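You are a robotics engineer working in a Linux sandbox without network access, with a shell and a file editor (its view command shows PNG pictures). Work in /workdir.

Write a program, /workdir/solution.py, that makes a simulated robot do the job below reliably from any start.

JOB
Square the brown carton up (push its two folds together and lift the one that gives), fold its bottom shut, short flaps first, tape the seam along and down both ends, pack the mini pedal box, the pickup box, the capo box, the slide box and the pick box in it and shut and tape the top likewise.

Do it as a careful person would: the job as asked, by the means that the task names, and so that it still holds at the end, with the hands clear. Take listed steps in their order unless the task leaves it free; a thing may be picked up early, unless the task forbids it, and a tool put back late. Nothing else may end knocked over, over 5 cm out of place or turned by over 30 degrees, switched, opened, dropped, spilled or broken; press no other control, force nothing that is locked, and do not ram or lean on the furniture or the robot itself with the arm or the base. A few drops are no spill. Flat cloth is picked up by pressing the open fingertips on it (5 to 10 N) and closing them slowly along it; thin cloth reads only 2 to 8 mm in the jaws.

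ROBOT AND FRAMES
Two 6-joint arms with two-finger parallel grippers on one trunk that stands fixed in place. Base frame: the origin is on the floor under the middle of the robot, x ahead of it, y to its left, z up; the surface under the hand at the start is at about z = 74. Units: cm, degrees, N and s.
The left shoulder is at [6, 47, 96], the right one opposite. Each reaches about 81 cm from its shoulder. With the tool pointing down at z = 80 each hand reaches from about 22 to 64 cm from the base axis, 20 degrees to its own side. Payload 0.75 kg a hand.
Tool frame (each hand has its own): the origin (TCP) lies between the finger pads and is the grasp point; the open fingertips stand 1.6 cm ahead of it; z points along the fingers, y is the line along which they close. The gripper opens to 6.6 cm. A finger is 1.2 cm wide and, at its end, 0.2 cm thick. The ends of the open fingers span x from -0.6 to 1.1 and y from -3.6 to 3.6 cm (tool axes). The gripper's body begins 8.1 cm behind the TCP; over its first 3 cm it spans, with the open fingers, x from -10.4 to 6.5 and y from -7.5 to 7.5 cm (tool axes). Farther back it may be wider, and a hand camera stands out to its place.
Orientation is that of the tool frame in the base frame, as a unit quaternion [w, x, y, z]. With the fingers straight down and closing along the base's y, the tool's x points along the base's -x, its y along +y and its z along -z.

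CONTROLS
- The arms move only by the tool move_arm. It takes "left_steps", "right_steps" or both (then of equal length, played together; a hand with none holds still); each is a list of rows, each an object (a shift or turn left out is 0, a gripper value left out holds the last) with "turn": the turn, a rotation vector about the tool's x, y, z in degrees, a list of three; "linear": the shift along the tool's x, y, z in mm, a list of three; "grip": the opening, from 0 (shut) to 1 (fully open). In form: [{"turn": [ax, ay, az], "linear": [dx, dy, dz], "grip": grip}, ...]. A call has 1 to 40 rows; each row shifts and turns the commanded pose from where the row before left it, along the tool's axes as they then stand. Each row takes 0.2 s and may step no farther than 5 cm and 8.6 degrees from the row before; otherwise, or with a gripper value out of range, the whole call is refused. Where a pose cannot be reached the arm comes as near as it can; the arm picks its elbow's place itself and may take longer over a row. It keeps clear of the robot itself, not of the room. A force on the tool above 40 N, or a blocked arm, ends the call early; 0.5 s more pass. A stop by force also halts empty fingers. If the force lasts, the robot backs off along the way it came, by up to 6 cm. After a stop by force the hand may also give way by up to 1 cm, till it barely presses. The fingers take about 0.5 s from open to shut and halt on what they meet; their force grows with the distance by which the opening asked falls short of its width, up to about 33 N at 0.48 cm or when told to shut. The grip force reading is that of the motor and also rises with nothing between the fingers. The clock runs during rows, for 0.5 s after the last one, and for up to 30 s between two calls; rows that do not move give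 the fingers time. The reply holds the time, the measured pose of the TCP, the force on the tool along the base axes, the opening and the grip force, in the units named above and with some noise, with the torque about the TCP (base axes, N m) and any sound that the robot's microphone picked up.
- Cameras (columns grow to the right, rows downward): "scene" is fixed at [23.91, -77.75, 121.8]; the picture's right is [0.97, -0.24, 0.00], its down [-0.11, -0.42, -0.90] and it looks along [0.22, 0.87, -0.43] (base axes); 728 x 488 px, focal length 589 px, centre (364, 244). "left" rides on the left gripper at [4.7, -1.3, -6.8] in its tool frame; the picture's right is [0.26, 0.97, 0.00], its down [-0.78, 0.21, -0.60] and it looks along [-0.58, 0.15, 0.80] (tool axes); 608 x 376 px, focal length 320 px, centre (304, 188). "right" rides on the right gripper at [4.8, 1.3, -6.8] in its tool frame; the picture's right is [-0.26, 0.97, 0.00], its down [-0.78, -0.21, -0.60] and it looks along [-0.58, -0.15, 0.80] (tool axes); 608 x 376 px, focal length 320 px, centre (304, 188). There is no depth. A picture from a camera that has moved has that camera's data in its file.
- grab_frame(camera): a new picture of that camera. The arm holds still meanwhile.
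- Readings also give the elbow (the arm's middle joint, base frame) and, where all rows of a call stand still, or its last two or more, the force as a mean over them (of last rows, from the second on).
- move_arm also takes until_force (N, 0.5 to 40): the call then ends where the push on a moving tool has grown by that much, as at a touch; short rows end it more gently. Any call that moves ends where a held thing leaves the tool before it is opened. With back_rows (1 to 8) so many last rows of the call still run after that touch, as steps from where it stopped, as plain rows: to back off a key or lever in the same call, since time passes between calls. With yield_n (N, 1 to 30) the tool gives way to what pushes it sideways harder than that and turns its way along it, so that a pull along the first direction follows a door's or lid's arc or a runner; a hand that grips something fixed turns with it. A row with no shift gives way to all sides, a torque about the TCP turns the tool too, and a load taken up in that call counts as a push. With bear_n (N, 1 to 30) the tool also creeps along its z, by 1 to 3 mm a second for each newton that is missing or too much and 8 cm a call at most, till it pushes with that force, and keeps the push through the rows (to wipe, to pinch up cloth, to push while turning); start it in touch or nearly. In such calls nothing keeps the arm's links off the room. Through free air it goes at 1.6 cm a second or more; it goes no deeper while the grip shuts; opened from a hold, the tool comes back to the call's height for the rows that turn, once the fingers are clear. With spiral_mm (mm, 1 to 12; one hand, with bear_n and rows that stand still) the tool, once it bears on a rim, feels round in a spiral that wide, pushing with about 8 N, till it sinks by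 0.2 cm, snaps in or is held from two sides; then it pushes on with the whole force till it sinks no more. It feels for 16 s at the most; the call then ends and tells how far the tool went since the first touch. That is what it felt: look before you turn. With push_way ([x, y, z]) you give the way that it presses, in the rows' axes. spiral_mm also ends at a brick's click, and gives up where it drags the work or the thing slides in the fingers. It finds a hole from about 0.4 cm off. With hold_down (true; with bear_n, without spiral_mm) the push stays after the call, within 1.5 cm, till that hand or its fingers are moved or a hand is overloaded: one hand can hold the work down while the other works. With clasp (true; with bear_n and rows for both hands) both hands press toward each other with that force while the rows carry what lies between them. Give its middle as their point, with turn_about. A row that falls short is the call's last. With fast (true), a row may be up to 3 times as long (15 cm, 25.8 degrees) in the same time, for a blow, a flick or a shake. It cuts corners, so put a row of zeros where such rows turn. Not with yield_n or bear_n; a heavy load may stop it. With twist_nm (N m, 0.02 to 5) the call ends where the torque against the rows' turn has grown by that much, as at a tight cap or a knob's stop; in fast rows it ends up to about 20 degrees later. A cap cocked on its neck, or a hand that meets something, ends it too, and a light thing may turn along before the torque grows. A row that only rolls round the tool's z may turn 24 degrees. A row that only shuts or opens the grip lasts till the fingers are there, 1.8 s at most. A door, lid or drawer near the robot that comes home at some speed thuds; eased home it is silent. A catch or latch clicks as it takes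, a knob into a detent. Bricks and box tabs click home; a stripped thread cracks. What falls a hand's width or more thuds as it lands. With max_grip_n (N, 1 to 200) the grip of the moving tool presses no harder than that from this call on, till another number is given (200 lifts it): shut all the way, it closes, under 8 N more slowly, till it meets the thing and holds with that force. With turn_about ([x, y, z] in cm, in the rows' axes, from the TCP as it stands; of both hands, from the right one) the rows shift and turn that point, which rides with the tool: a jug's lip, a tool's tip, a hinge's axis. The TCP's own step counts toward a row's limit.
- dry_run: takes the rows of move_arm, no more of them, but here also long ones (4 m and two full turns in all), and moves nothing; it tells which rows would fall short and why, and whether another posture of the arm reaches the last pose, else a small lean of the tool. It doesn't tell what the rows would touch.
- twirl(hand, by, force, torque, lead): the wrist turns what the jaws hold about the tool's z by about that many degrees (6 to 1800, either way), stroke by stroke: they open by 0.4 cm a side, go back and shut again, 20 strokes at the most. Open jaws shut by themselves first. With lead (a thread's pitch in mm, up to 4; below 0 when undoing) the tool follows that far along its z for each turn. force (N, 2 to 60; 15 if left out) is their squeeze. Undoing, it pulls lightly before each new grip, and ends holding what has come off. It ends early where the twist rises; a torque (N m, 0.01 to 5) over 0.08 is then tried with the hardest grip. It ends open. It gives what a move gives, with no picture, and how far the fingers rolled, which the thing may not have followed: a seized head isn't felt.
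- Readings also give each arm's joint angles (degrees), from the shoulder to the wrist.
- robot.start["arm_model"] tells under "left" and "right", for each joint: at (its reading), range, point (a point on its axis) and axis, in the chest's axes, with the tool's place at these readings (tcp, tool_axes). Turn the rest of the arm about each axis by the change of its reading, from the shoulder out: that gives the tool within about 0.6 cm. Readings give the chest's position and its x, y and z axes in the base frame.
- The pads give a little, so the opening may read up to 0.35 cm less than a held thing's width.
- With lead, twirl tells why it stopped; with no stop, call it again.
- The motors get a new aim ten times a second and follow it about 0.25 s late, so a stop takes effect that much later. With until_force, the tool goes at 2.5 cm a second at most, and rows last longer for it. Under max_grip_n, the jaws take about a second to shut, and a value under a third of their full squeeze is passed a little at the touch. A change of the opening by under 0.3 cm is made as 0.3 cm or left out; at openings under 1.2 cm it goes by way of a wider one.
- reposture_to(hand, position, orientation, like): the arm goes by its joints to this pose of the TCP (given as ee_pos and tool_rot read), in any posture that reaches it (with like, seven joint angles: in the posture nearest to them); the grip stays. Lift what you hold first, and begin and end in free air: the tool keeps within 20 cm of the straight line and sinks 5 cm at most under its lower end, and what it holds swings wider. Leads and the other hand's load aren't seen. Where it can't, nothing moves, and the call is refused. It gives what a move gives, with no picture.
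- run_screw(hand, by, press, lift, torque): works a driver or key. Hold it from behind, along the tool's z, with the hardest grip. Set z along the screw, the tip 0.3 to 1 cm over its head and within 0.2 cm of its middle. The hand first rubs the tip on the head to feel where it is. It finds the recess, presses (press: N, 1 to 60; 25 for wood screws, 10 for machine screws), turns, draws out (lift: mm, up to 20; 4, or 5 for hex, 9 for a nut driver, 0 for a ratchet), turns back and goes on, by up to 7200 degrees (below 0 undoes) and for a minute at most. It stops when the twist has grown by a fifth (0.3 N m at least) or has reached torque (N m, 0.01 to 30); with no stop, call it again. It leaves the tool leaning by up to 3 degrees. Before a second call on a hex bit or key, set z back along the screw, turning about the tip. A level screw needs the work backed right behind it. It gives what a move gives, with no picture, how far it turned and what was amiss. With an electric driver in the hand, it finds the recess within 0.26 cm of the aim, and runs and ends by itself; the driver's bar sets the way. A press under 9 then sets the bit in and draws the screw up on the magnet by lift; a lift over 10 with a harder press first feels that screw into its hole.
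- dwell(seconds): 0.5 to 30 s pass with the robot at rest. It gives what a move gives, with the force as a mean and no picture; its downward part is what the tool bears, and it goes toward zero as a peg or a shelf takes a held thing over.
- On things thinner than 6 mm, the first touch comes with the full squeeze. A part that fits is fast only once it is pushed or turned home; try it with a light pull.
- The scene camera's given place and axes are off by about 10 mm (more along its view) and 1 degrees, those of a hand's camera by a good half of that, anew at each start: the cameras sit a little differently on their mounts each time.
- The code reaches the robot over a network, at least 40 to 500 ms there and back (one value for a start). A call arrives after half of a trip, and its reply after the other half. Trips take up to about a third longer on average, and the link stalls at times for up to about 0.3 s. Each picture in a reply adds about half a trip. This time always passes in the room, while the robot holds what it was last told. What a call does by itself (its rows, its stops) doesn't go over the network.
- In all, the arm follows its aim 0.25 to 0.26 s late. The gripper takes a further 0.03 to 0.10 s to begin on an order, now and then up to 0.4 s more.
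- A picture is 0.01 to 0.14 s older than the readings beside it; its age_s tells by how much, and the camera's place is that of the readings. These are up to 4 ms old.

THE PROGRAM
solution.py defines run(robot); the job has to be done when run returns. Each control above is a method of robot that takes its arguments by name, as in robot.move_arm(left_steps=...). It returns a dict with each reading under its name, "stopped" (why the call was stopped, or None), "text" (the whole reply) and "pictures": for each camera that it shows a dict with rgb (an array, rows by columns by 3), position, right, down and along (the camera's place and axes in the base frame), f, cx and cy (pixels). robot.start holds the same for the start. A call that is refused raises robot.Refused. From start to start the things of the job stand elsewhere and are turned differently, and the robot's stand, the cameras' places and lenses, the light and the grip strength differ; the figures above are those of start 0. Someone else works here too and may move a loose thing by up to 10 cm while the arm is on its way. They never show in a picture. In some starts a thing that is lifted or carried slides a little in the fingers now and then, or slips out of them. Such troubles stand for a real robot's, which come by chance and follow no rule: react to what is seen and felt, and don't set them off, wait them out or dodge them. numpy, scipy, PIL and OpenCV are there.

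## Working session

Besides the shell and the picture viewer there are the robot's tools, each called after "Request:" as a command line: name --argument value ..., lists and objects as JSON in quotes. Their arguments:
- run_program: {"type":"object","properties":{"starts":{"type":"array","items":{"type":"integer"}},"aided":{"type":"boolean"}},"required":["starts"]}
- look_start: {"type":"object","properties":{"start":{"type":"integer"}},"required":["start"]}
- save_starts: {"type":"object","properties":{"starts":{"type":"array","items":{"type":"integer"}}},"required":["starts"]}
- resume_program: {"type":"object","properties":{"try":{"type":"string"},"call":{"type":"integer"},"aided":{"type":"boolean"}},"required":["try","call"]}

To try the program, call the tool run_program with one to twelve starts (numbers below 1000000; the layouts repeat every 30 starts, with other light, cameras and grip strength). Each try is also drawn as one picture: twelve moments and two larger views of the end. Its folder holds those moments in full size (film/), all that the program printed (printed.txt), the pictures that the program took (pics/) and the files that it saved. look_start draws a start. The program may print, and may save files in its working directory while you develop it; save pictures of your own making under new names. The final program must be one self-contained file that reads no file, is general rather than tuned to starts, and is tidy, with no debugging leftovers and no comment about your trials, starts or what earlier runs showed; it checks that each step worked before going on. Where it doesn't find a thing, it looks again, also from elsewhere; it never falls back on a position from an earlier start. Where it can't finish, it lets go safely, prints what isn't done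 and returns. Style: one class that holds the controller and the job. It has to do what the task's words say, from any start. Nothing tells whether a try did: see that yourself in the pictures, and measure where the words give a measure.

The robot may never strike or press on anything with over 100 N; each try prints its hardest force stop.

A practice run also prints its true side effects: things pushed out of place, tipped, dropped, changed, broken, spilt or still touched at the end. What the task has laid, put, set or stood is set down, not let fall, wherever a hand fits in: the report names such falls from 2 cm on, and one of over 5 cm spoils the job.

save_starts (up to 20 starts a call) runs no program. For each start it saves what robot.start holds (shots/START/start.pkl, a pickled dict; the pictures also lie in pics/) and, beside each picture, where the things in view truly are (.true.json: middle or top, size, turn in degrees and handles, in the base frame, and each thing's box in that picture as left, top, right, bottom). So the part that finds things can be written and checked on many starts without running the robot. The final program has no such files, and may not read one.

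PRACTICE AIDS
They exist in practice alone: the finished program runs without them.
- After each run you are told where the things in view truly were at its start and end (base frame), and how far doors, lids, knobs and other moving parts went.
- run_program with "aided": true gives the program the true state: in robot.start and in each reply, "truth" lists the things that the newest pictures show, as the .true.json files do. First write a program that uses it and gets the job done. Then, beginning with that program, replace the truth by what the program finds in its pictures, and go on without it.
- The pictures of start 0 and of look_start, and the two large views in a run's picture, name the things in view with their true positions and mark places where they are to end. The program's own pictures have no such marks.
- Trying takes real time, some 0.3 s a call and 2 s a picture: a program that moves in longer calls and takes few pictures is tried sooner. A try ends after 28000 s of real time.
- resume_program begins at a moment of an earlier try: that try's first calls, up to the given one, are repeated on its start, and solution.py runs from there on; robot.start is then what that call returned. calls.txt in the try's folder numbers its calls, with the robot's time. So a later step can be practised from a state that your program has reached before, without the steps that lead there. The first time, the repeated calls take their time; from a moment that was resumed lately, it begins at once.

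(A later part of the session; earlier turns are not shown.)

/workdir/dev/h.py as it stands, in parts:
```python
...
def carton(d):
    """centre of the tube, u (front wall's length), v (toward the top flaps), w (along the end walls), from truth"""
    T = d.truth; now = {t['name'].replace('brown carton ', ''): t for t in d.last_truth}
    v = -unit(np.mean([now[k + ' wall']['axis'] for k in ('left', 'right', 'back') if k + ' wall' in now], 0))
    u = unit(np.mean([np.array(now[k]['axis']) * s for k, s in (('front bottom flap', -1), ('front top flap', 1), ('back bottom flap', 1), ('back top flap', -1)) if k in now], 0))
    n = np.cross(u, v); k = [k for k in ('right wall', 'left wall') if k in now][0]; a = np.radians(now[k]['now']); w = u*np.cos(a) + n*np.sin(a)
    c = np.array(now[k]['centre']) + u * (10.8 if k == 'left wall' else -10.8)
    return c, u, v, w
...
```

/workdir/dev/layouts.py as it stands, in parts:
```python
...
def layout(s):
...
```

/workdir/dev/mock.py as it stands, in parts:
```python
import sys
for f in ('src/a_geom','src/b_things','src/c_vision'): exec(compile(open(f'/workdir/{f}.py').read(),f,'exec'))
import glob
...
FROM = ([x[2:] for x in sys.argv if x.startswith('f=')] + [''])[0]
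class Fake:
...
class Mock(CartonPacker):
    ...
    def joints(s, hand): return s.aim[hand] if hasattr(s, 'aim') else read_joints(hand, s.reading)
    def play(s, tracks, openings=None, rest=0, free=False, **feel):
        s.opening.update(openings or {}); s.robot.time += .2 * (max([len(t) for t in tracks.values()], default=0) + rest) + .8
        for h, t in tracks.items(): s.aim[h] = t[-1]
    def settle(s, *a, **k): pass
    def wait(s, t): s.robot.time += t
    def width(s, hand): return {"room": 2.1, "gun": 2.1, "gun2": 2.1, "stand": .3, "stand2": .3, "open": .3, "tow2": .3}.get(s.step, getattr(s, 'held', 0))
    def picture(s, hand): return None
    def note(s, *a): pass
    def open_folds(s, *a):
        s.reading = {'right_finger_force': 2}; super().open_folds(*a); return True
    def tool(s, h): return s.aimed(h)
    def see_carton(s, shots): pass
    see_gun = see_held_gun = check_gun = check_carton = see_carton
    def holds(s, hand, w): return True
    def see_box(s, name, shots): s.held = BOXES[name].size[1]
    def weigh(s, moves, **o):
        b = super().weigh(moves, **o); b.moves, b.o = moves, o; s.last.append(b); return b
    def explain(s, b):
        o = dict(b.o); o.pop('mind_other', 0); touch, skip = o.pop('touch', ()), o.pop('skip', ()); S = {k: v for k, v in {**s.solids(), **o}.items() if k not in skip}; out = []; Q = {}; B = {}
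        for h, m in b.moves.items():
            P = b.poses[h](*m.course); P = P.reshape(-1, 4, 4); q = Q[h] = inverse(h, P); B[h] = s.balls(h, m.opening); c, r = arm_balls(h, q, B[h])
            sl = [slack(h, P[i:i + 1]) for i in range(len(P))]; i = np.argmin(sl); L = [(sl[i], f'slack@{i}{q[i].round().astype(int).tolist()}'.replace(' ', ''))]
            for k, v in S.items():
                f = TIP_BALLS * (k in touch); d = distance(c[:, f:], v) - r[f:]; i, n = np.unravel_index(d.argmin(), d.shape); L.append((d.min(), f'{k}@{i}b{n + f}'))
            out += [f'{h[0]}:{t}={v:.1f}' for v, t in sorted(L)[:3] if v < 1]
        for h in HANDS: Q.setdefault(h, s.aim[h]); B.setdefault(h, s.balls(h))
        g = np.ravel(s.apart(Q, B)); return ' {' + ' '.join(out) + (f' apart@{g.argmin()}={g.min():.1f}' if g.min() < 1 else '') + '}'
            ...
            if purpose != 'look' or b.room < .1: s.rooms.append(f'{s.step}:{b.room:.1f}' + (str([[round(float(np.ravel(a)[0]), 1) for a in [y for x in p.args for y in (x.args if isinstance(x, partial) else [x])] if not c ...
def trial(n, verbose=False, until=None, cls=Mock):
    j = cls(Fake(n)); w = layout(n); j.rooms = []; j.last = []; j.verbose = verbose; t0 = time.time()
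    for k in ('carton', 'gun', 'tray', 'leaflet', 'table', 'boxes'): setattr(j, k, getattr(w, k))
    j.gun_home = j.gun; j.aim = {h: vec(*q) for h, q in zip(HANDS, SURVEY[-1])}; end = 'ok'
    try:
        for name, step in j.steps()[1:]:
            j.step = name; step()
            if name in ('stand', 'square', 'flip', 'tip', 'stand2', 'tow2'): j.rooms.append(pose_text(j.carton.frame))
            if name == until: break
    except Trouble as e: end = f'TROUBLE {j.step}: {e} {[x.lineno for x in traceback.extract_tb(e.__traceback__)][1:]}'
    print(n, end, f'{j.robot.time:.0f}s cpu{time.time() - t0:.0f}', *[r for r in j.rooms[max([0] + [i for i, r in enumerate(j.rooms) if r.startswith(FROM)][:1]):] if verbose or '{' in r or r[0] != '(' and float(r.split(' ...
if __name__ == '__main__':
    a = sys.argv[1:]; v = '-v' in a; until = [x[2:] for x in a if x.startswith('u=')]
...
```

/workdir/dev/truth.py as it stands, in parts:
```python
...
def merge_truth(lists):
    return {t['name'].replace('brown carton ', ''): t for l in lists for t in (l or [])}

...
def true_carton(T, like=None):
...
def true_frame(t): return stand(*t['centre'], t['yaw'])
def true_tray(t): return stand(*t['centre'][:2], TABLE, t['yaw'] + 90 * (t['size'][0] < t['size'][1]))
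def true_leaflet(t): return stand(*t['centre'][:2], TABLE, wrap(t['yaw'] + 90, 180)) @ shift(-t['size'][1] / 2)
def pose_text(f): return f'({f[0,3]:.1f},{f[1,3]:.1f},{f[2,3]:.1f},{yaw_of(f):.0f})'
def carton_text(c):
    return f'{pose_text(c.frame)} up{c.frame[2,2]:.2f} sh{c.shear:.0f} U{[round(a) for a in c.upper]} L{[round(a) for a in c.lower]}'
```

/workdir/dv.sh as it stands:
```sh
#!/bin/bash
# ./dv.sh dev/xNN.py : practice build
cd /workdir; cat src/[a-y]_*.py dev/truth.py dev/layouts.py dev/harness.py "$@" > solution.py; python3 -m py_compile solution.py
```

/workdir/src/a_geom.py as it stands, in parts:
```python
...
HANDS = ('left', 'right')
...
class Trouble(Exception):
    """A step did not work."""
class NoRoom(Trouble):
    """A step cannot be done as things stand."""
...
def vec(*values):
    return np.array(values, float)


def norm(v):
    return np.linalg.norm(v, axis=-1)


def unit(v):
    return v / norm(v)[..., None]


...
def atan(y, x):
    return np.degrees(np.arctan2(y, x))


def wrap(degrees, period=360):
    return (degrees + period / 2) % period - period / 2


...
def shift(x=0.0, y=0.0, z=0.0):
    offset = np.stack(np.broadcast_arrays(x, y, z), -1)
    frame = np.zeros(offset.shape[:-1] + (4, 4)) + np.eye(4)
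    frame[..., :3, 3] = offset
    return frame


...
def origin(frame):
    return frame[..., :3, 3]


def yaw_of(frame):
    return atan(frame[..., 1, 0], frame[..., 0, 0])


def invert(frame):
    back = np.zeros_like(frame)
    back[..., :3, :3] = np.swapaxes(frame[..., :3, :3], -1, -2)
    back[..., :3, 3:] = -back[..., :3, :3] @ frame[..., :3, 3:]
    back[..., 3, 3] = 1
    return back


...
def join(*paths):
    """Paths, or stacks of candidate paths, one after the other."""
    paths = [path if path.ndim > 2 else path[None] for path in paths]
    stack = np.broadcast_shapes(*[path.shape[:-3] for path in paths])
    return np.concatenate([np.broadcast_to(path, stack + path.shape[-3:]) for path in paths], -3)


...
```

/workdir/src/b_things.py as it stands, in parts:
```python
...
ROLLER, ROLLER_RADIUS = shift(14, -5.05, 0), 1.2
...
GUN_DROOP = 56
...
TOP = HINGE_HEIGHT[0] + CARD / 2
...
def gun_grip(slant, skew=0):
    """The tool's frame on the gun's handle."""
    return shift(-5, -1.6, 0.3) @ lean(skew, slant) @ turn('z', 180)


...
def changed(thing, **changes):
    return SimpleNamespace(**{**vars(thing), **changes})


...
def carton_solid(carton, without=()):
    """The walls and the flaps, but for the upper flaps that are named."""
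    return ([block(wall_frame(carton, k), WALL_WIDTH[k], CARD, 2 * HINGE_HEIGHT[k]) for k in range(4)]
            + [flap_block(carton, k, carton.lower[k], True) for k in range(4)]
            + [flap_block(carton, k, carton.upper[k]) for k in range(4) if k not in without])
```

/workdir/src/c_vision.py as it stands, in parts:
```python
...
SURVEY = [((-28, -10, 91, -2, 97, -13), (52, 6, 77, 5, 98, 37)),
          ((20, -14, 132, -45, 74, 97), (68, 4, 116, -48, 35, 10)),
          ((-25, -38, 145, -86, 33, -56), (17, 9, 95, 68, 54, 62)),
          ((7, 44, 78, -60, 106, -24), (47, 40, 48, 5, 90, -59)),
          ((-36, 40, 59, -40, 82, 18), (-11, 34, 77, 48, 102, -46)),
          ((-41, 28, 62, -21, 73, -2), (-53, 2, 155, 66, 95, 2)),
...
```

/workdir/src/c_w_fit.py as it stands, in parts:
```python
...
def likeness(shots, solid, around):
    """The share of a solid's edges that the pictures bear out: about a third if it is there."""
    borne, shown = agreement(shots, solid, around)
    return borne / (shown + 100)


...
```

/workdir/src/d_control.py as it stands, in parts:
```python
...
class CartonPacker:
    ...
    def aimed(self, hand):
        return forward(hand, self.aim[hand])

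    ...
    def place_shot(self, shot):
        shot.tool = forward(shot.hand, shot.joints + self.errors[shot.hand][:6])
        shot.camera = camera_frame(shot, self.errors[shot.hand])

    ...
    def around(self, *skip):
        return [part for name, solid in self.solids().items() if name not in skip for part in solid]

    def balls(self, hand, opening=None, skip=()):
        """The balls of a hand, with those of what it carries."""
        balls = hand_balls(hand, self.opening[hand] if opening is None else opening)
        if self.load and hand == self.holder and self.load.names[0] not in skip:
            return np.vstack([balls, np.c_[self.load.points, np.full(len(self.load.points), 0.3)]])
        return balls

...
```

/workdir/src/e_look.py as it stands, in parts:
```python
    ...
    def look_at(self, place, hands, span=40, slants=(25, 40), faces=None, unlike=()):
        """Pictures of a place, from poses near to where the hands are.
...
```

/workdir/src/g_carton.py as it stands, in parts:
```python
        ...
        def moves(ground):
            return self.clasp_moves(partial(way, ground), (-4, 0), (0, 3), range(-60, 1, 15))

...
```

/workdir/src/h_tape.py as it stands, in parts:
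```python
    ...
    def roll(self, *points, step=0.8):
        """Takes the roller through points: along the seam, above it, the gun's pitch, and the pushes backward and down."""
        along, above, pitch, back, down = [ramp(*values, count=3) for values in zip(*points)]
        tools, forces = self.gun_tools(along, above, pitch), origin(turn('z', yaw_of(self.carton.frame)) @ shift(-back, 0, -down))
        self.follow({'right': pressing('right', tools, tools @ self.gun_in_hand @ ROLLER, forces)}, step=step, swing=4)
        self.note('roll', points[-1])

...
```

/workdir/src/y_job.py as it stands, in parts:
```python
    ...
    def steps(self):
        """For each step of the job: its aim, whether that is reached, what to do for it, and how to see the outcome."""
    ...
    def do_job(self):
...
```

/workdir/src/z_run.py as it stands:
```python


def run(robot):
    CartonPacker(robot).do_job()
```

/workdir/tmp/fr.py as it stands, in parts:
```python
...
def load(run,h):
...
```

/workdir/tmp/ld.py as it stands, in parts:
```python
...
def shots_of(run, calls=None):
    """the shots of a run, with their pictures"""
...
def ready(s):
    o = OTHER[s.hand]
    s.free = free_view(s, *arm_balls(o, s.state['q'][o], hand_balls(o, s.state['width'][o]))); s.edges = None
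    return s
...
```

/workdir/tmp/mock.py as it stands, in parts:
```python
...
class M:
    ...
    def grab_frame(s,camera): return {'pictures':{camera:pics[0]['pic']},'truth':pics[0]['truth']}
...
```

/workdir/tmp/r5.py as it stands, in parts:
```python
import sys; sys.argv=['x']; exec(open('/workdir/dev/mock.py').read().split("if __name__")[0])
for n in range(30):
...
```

```bash
cd /workdir && cat > dev/harness.py <<'EOF'

# ---------------------------------------------------------------- practice only: harness (truth is only logged)
import os, pickle, glob, json, time, traceback
np.set_printoptions(precision=1, suppress=True, linewidth=200)
START = int(os.getcwd().split('start')[-1]) if 'start' in os.getcwd() else 0
def log(*a): print(*a, file=open('log.txt', 'a'))
def short(aim):
    for k, v in (('square', 'square'), ('stand the', 'stand'), ('turn the', 'turn'), ('raise the', 'tow'), ('put the', 'home')):
        if aim.startswith(k): return v
    w = aim.split(); two = '2' * ('top' in w)
    return w[-2] if w[0] == 'pack' else 'tape' + two if w[0] == 'tape' else w[2] + two

class Spy:
    def __init__(s, robot): s.robot = robot; s.start = robot.start; s.Refused = robot.Refused; s.n = 0; s.truth = []; s.heard = []; s.log = []; s.time = 0; s.moves = []
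    def __getattr__(s, name):
        def call(**k):
            o = getattr(s.robot, name)(**k); s.n += 1; s.time = o.get('time_s', s.time)
            if name != 'grab_frame': s.moves.append((s.n, name, k, {a: b for a, b in o.items() if a not in ('pictures', 'truth')}))
            if name == 'grab_frame': s.truth.append(o.get('truth'))
            s.heard += [l[7:] for l in o.get('text', '').split('\n') if l.startswith('heard')]
            if o.get('stopped'): log('  STOP', s.n, o['stopped'][:150])
            return o
        return call

class Dev(CartonPacker):
    NOTES = (); step = 'survey'; UNTIL = None; marks = ''
    def picture(s, hand):
        shot = super().picture(hand); shot.call = s.robot.n; shot.truth = s.robot.truth[-1]; shot.step = s.step
        shot.state = {k: getattr(s, k, None) for k in ('carton', 'gun', 'gun_in_hand', 'tray', 'leaflet')}; shot.state['boxes'] = dict(s.boxes)
        shot.state['q'] = {h: s.joints(h) for h in HANDS}; shot.state['width'] = {h: s.width(h) for h in HANDS}; shot.state['load'] = s.load and s.load.solid
        s.robot.log.append(changed(shot, rgb=None, free=None)); s.kept.append((s.robot.log[-1], shot)) if s.step == 'survey' else None
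        return shot
    def latest(s, n=4): return merge_truth(s.robot.truth[-(n if s.step != 'survey' else 40):])
    def off(s, a, b, period=360): return '(%.1f,%.1f,%.1f,%.0f)' % (*(origin(a) - origin(b)), wrap(yaw_of(a) - yaw_of(b), period))
    def note(s, *a):
        n, T = s.robot.n, s.latest(); heard, s.robot.heard = s.robot.heard, []; heard = ' '.join(h[:34] for h in heard)
        if a[0] == 'carton':
            c = true_carton(T, a[1]); return log(n, s.step, 'see', carton_text(a[1]), 'like %.2f' % likeness(a[2], carton_solid(a[1]), s.around('carton', *s.packed)), 'TRUE', c and carton_text(c), heard)
        if a[0] == 'check':
            c = true_carton(s.latest(2), s.carton); return log(n, s.step, 'check', *[np.round(x).astype(int) for x in a[1:]], c and s.off(s.carton.frame, c.frame), heard)
        if a[0] == 'gun': return log(n, s.step, 'gun', pose_text(s.gun), 'red tape gun' in T and s.off(s.gun, true_frame(T['red tape gun'])), heard)
        if a[0] in ('box', 'close'):
            f = s.boxes[a[1]] if a[0] == 'box' else a[2]
            return log(n, s.step, a[0], a[1], f is not None and pose_text(f), a[1] in T and (s.off(f, true_frame(T[a[1]]), 180) if f is not None else 'T' + pose_text(true_frame(T[a[1]]))), a[1] in T and 't%d' % T[a[1]]['tilt'], heard)
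        if a[0] == 'grip':
            g = invert(s.gun_in_hand); t = 'red tape gun' in T and s.true_grip(T['red tape gun'])
            return log(n, s.step, 'grip', *[f'{origin(x)} phi{atan(x[0, 2], -x[2, 2]):.1f}' for x in (g, t) if x is not False], s.width('right'), heard)
        if a[0] == 'cells': print(' ', s.step, a[1])
        c = None
        if s.NOTES == 'all' or a[0] in s.NOTES:
            s.robot.grab_frame(camera='scene'); T = s.latest(1); c = true_carton(T, s.carton)
            if 'red tape gun' in T and s.load and 'gun' in s.load.names and c is not None:
                g = s.true_grip(T['red tape gun']); R = invert(c.frame) @ s.tool('right') @ invert(g) @ ROLLER
                a = a + ('roller', origin(R) - vec(0, 0, TOP), 'e%.0f phi%.0f' % (atan(-R[2, 0], R[0, 0]), atan(g[0, 2], -g[2, 2])))
        err = [(origin(s.tool(h)) - origin(s.aimed(h))).round(1).tolist() for h in HANDS]
        log(n, s.step, *[np.round(np.array(x) * 1.0, 2).tolist() if not isinstance(x, str) else x for x in a], 'e', *err, 'F', *[[round(x) for x in s.reading[h + '_wrist_force']] for h in HANDS], carton_text(c) if c else '', heard)
    def true_grip(s, t):
        tool = s.tool('right'); c = vec(*t['centre']); w = tool[:3, :3].T @ (c - t['handles'][0])
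        gy = vec(0, np.sign(w[1]), 0); gx = unit(w * vec(1, 0, 1)); G = shift(*c); G[:3, :3] = tool[:3, :3] @ np.c_[gx, gy, np.cross(gx, gy)]
        return invert(G) @ tool
    def survey(s):
        if s.step != 'survey': return
        s.kept = []; super().survey(); T = s.latest()
        for a, b in s.kept: a.camera, a.tool = b.camera, b.tool
        s.kept = None
        log('table', s.table, 'leaflet', s.leaflet is not None and pose_text(s.leaflet), 'carton leaflet' in T and pose_text(true_leaflet(T['carton leaflet'])),
            'tray', s.tray is not None and pose_text(s.tray), 'blue order tray' in T and pose_text(true_tray(T['blue order tray'])))
    def withdraw(s): log(s.robot.n, s.step, 'WITHDRAW', traceback.format_exc().strip().split('\n')[-1][:150]); super().withdraw()
    def attempt(s, aim, *rest):
        name = short(aim)
        if getattr(s, 'skip_to', None) not in (None, name): return
        if s.step == s.UNTIL: raise Trouble('enough')
        if getattr(s, 'skip_to', None) is None:
            s.wait(.5); d = {k: v for k, v in s.__dict__.items() if k != 'robot'}; d['reading'] = {k: v for k, v in s.reading.items() if k not in ('pictures', 'truth')}
            pickle.dump({**d, 'call': s.robot.n, 'skip_to': name}, open(f'ck_{name}.pkl', 'wb')); s.marks += f' {name}:{s.robot.n}'
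        s.skip_to, s.step = None, name; super().attempt(aim, *rest)

def practise(robot, cls):
    spy = Spy(robot); j = cls(spy) if robot.start['time_s'] == 0 else cls.__new__(cls); t0 = time.time()
    if robot.start['time_s'] > 0:
        for f in sorted(glob.glob(f'/workdir/runs/*_start{START}/ck_*.pkl'))[::-1]:
            d = pickle.load(open(f, 'rb'))
            if abs(d['reading']['time_s'] - robot.start['time_s']) < .3 and norm(vec(*d['reading']['right_ee_pos']) - robot.start['right_ee_pos']) < .1: break
        else: raise RuntimeError('no checkpoint')
        spy.n = d.pop('call'); j.__dict__.update(d); j.robot = spy; j.step = 'resumed'; j.marks = ''; print('resumed', f)
    try: j.do_job()
    finally:
        log(j.marks); print(j.marks.split()[-1:], 'end %.0f s, real %.0f, cpu %.0f' % (spy.time, time.time() - t0, time.process_time()))
        pickle.dump(spy.log, open('shots.pkl', 'wb')); pickle.dump(({a: b for a, b in robot.start.items() if a not in ('pictures', 'truth')}, spy.moves, j.errors), open('moves.pkl', 'wb'))
EOF
cat > dev/x1.py <<'EOF'
class X(Dev):
    NOTES = ('upright', 'left gone', 'stood', 'carried', 'bent', 'shorts')
def run(robot): practise(robot, X)
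EOF
sed -i 's# dev/layouts.py##' dv.sh
python3 - <<'EOF'
s = open('/workdir/dev/mock.py').read()
a, b = s.index("    def settle("), s.index("    def weigh(")
s = s[:a] + '''    def wait(s, t): s.robot.time += t
    def width(s, hand): return 2
    def picture(s, hand): return None
    def note(s, *a): pass
    def open_folds(s, *a):
        s.reading = {'right_finger_force': 2}; super().open_folds(*a); return True
    def tool(s, h): return s.aimed(h)
    def command_for(s, *a): return None
    def behind(s, h): return 0
    def look_at_carton(s): s.look_at(origin(s.carton.frame), HANDS)
    def look_at_gun(s): s.look_at(origin(s.gun), ('right',), span=36, slants=(10, 25))
    def look_at_box(s, name): s.look_at(origin(s.boxes[name]), ('left' if s.boxes[name][1, 3] > -8 else 'right',), span=34, slants=(0, 12, 25))
    def look_at_tape(s, end): s.taped.add(end)
    def check_carton(s, *a): pass
    check_box = check_carton
    def roll_over(s, normal, *points): s.roll(*points)
    def holds(s, hand, w): return True
''' + s[b:]
s = s.replace("        s.opening.update(openings or {});", "        if (openings or {}).get(s.holder): s.holder = s.load = None\n        s.opening.update(openings or {});")
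s = s.replace("B[h] = s.balls(h, m.opening)", "B[h] = s.balls(h, m.opening)")
a, b = s.index("def trial("), s.index("if __name__")
s = s[:a] + '''shows_colour = lambda *a: True
find_grip = lambda *a: gun_grip(GUN_DROOP)
exec([x for x in open('/workdir/dev/harness.py').read().split('\\n\\n') if 'def short' in x][0].split("def log(*a): print(*a, file=open('log.txt', 'a'))")[1])
def trial(n, verbose=False, until=None, cls=Mock):
    j = cls(Fake(n)); w = layout(n); j.rooms = []; j.last = []; j.verbose = verbose; t0 = time.time()
    for k in ('carton', 'gun', 'tray', 'leaflet', 'boxes'): setattr(j, k, getattr(w, k))
    j.table = SimpleNamespace(near=w.table[0], right=w.gun[1, 3] - 32)
    j.aim = {h: vec(*q) for h, q in zip(HANDS, SURVEY[-1])}; end = 'ok'
    try:
        for aim, reached, action, look in j.steps():
            j.step = name = short(aim); k = 0
            while not reached():
                action(); look(); k += 1
                if name in ('stand', 'square', 'turn', 'tow'): j.rooms.append(pose_text(j.carton.frame))
                if k > 6: raise Trouble('loops')
            if k > {'square': 2, 'turn': 3, 'pickup': 3}.get(name, 2 if aim.startswith('pack') else 1): end += f' {name}x{k}'
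            if name == until: break
    except Trouble as e: end = f'TROUBLE {j.step}: {e} {[x.lineno for x in traceback.extract_tb(e.__traceback__)][1:]}'
    R = j.rooms[max([0] + [i for i, r in enumerate(j.rooms) if r.startswith(FROM)][:1]):]
    if not verbose: R = [r for r in R if r[0] != '(' and ('{' in r and end != 'ok' and r is R[-1] or .1 <= float(r.split(':')[1].split()[0]) < .45 and not r.startswith('tape'))]
    print(n, end, f'{j.robot.time:.0f}s cpu{time.time() - t0:.0f}', *R, flush=True); return j
''' + s[b:]
s = s.replace("for f in ('src/a_geom','src/b_things','src/c_vision')", "for f in ('src/a_geom','src/b_things','src/c_vision','src/c_w_fit')")
open('/workdir/dev/mock.py', 'w').write(s)
EOF
OMP_NUM_THREADS=1 timeout 500 python3 dev/mock.py 0 18 12 2>&1 | cut -c1-600
```

```text
Traceback (most recent call last):
  File "/workdir/dev/mock.py", line 78, in <module>
    for n in [int(x) for x in a if x.isdigit()] or range(30): trial(n, v, until[0] if until else None)
                                                              ~~~~~^^^^^^^^^^^^^^^^^^^^^^^^^^^^^^^^^^^
  File "/workdir/dev/mock.py", line 67, in trial
    action(); look(); k += 1
    ~~~~~~^^
  File "cls", line 1259, in within_reach
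  File "cls", line 1107, in tape
  File "cls", line 529, in look_at_held_gun
  File "cls", line 419, in look_at
  File "cls", line 419, in <genexpr>
AttributeError: 'NoneType' object has no attribute 'camera'
```

```bash
cd /workdir && sed -i 's/    def picture(s, hand): return None/    def picture(s, hand): return SimpleNamespace(camera=s.tool(hand) @ s.mount[hand])/' dev/mock.py && (OMP_NUM_THREADS=1 timeout 560 python3 dev/mock.py 0 18 12 22 14 16 > tmp/o1.txt 2>&1 & OMP_NUM_THREADS=1 timeout 560 python3 dev/mock.py 20 21 8 1 2 3 > tmp/o2.txt 2>&1; wait); cut -c1-500 tmp/o1.txt tmp/o2.txt
```

```text
0 ok 940s cpu14
18 ok 872s cpu16 turn:0.4
12 ok 910s cpu16
22 ok 903s cpu14
14 ok 909s cpu13
16 ok 932s cpu14
20 ok 946s cpu15
21 ok 942s cpu14
8 ok 931s cpu15
1 ok 934s cpu14
2 ok 910s cpu13
3 ok 912s cpu13
```

```bash
cd /workdir && (OMP_NUM_THREADS=1 timeout 560 python3 dev/mock.py 4 5 6 7 9 10 11 13 15 > tmp/o1.txt 2>&1 & OMP_NUM_THREADS=1 timeout 560 python3 dev/mock.py 17 19 23 24 25 26 27 28 29 > tmp/o2.txt 2>&1; wait); cut -c1-300 tmp/o1.txt tmp/o2.txt
cat > tmp/t_sv.py <<'EOF'
exec(open('/workdir/tmp/ld.py').read())
exec(compile(''.join(open(f).read() for f in sorted(glob.glob('/workdir/src/[d-y]_*.py'))),'cls','exec'))
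import time
class T(CartonPacker):
    def __init__(s, run):
        s.S = [x for x in shots_of(run) if x.step == 'calibrate'][:16]; s.errors = {h: np.zeros(12) for h in HANDS}; s.aim = dict(s.errors); s.aim = {h: np.zeros(6) for h in HANDS}
        s.holder = s.load = s.carton = s.gun = s.tray = s.leaflet = None; s.boxes = {}; s.it = iter(s.S); s.T = merge_truth([x.truth for x in s.S])
    def travel(s, *a, **k): pass
    def picture(s, hand): x = next(s.it); s.place_shot(x); return ready(x)
    def note(s, *a): pass
    def look_at(s, *a, **k): print('   extra look', a[0]); raise NoRoom('x')
for run in sys.argv[1:]:
    j = T(run); t0 = time.time()
    try: j.survey()
    except Trouble as e: print(e)
    tr = j.T
    print(run, '%.0fs' % (time.time() - t0), j.table, 'leaflet', j.leaflet is not None and pose_text(j.leaflet), 'carton leaflet' in tr and pose_text(true_leaflet(tr['carton leaflet'])), 'tray', j.tray is not None and pose_text(j.tray), pose_text(true_tray(tr['blue order tray'])))
    print('  ', carton_text(j.carton), carton_text(true_carton(tr, j.carton)), pose_text(j.gun), 'red tape gun' in tr and pose_text(true_frame(tr['red tape gun'])))
    print('  ', *[pose_text(f) + pose_text(true_frame(tr[k])) for k, f in j.boxes.items()])
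EOF
OMP_NUM_THREADS=1 python3 tmp/t_sv.py 065_start50 065_start42 2>&1 | tail -20
```

```text
4 ok 931s cpu14
5 ok 926s cpu14
6 ok 903s cpu14
7 ok 921s cpu14
9 ok 932s cpu14
10 ok 907s cpu14
11 ok 919s cpu14
13 ok 941s cpu15
15 ok 933s cpu14
17 ok 926s cpu14
19 ok 926s cpu13
23 ok 893s cpu14
24 ok 908s cpu14 pick:0.2
25 ok 930s cpu14
26 ok 932s cpu14
27 ok 930s cpu14
28 ok 881s cpu13
29 ok 929s cpu14
065_start50 45s namespace(near=np.float64(24.9), right=np.float64(-79.65)) leaflet (63.7,-20.3,74.0,6) (63.6,-20.5,74.0,6) tray (41.0,21.5,74.0,98) (41.3,21.3,74.0,98)
   (36.7,-21.8,74.6,-88) up0.00 sh2 U[0, 0, 0, 0] L[0, 0, 0, 0] (36.8,-21.8,74.6,-88) up-0.00 sh2 U[0, 0, 0, 0] L[0, 0, 0, 0] (43.7,-47.2,76.9,-1) (43.4,-47.2,76.9,-1)
   (35.5,27.4,76.0,-82)(35.8,27.4,76.0,98) (45.5,22.6,76.0,-84)(45.7,22.5,76.0,96) (37.5,13.5,76.6,-82)(37.7,13.5,76.6,98) (47.0,11.8,75.6,-84)(47.2,11.8,75.6,96) (44.2,32.2,75.4,-81)(44.4,32.2,75.4,99)
065_start42 47s namespace(near=np.float64(19.9), right=np.float64(-94.775)) leaflet (57.6,-31.1,74.0,-0) (58.4,-31.0,74.0,0) tray (47.1,13.2,74.0,66) (47.2,13.2,74.0,-114)
   (41.9,-31.4,74.7,-92) up0.00 sh2 U[0, 0, 0, 0] L[0, 0, 0, 0] (42.3,-31.2,74.6,-91) up-0.00 sh2 U[0, 0, 0, 0] L[0, 0, 0, 0] (41.1,-63.2,76.9,-0) (41.5,-63.0,76.9,0)
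   (48.4,4.9,76.0,66)(48.6,5.1,76.0,-114) (42.5,14.2,76.0,63)(42.8,14.6,76.0,-116) (54.2,17.6,76.6,65)(54.3,17.9,76.6,-114) (47.0,24.1,75.6,64)(47.2,24.4,75.6,-116) (38.5,5.4,75.4,67)(38.7,5.6,75.4,-113)
```

```bash
cd /workdir && ./dv.sh dev/x1.py
```

```text
(no output)
```

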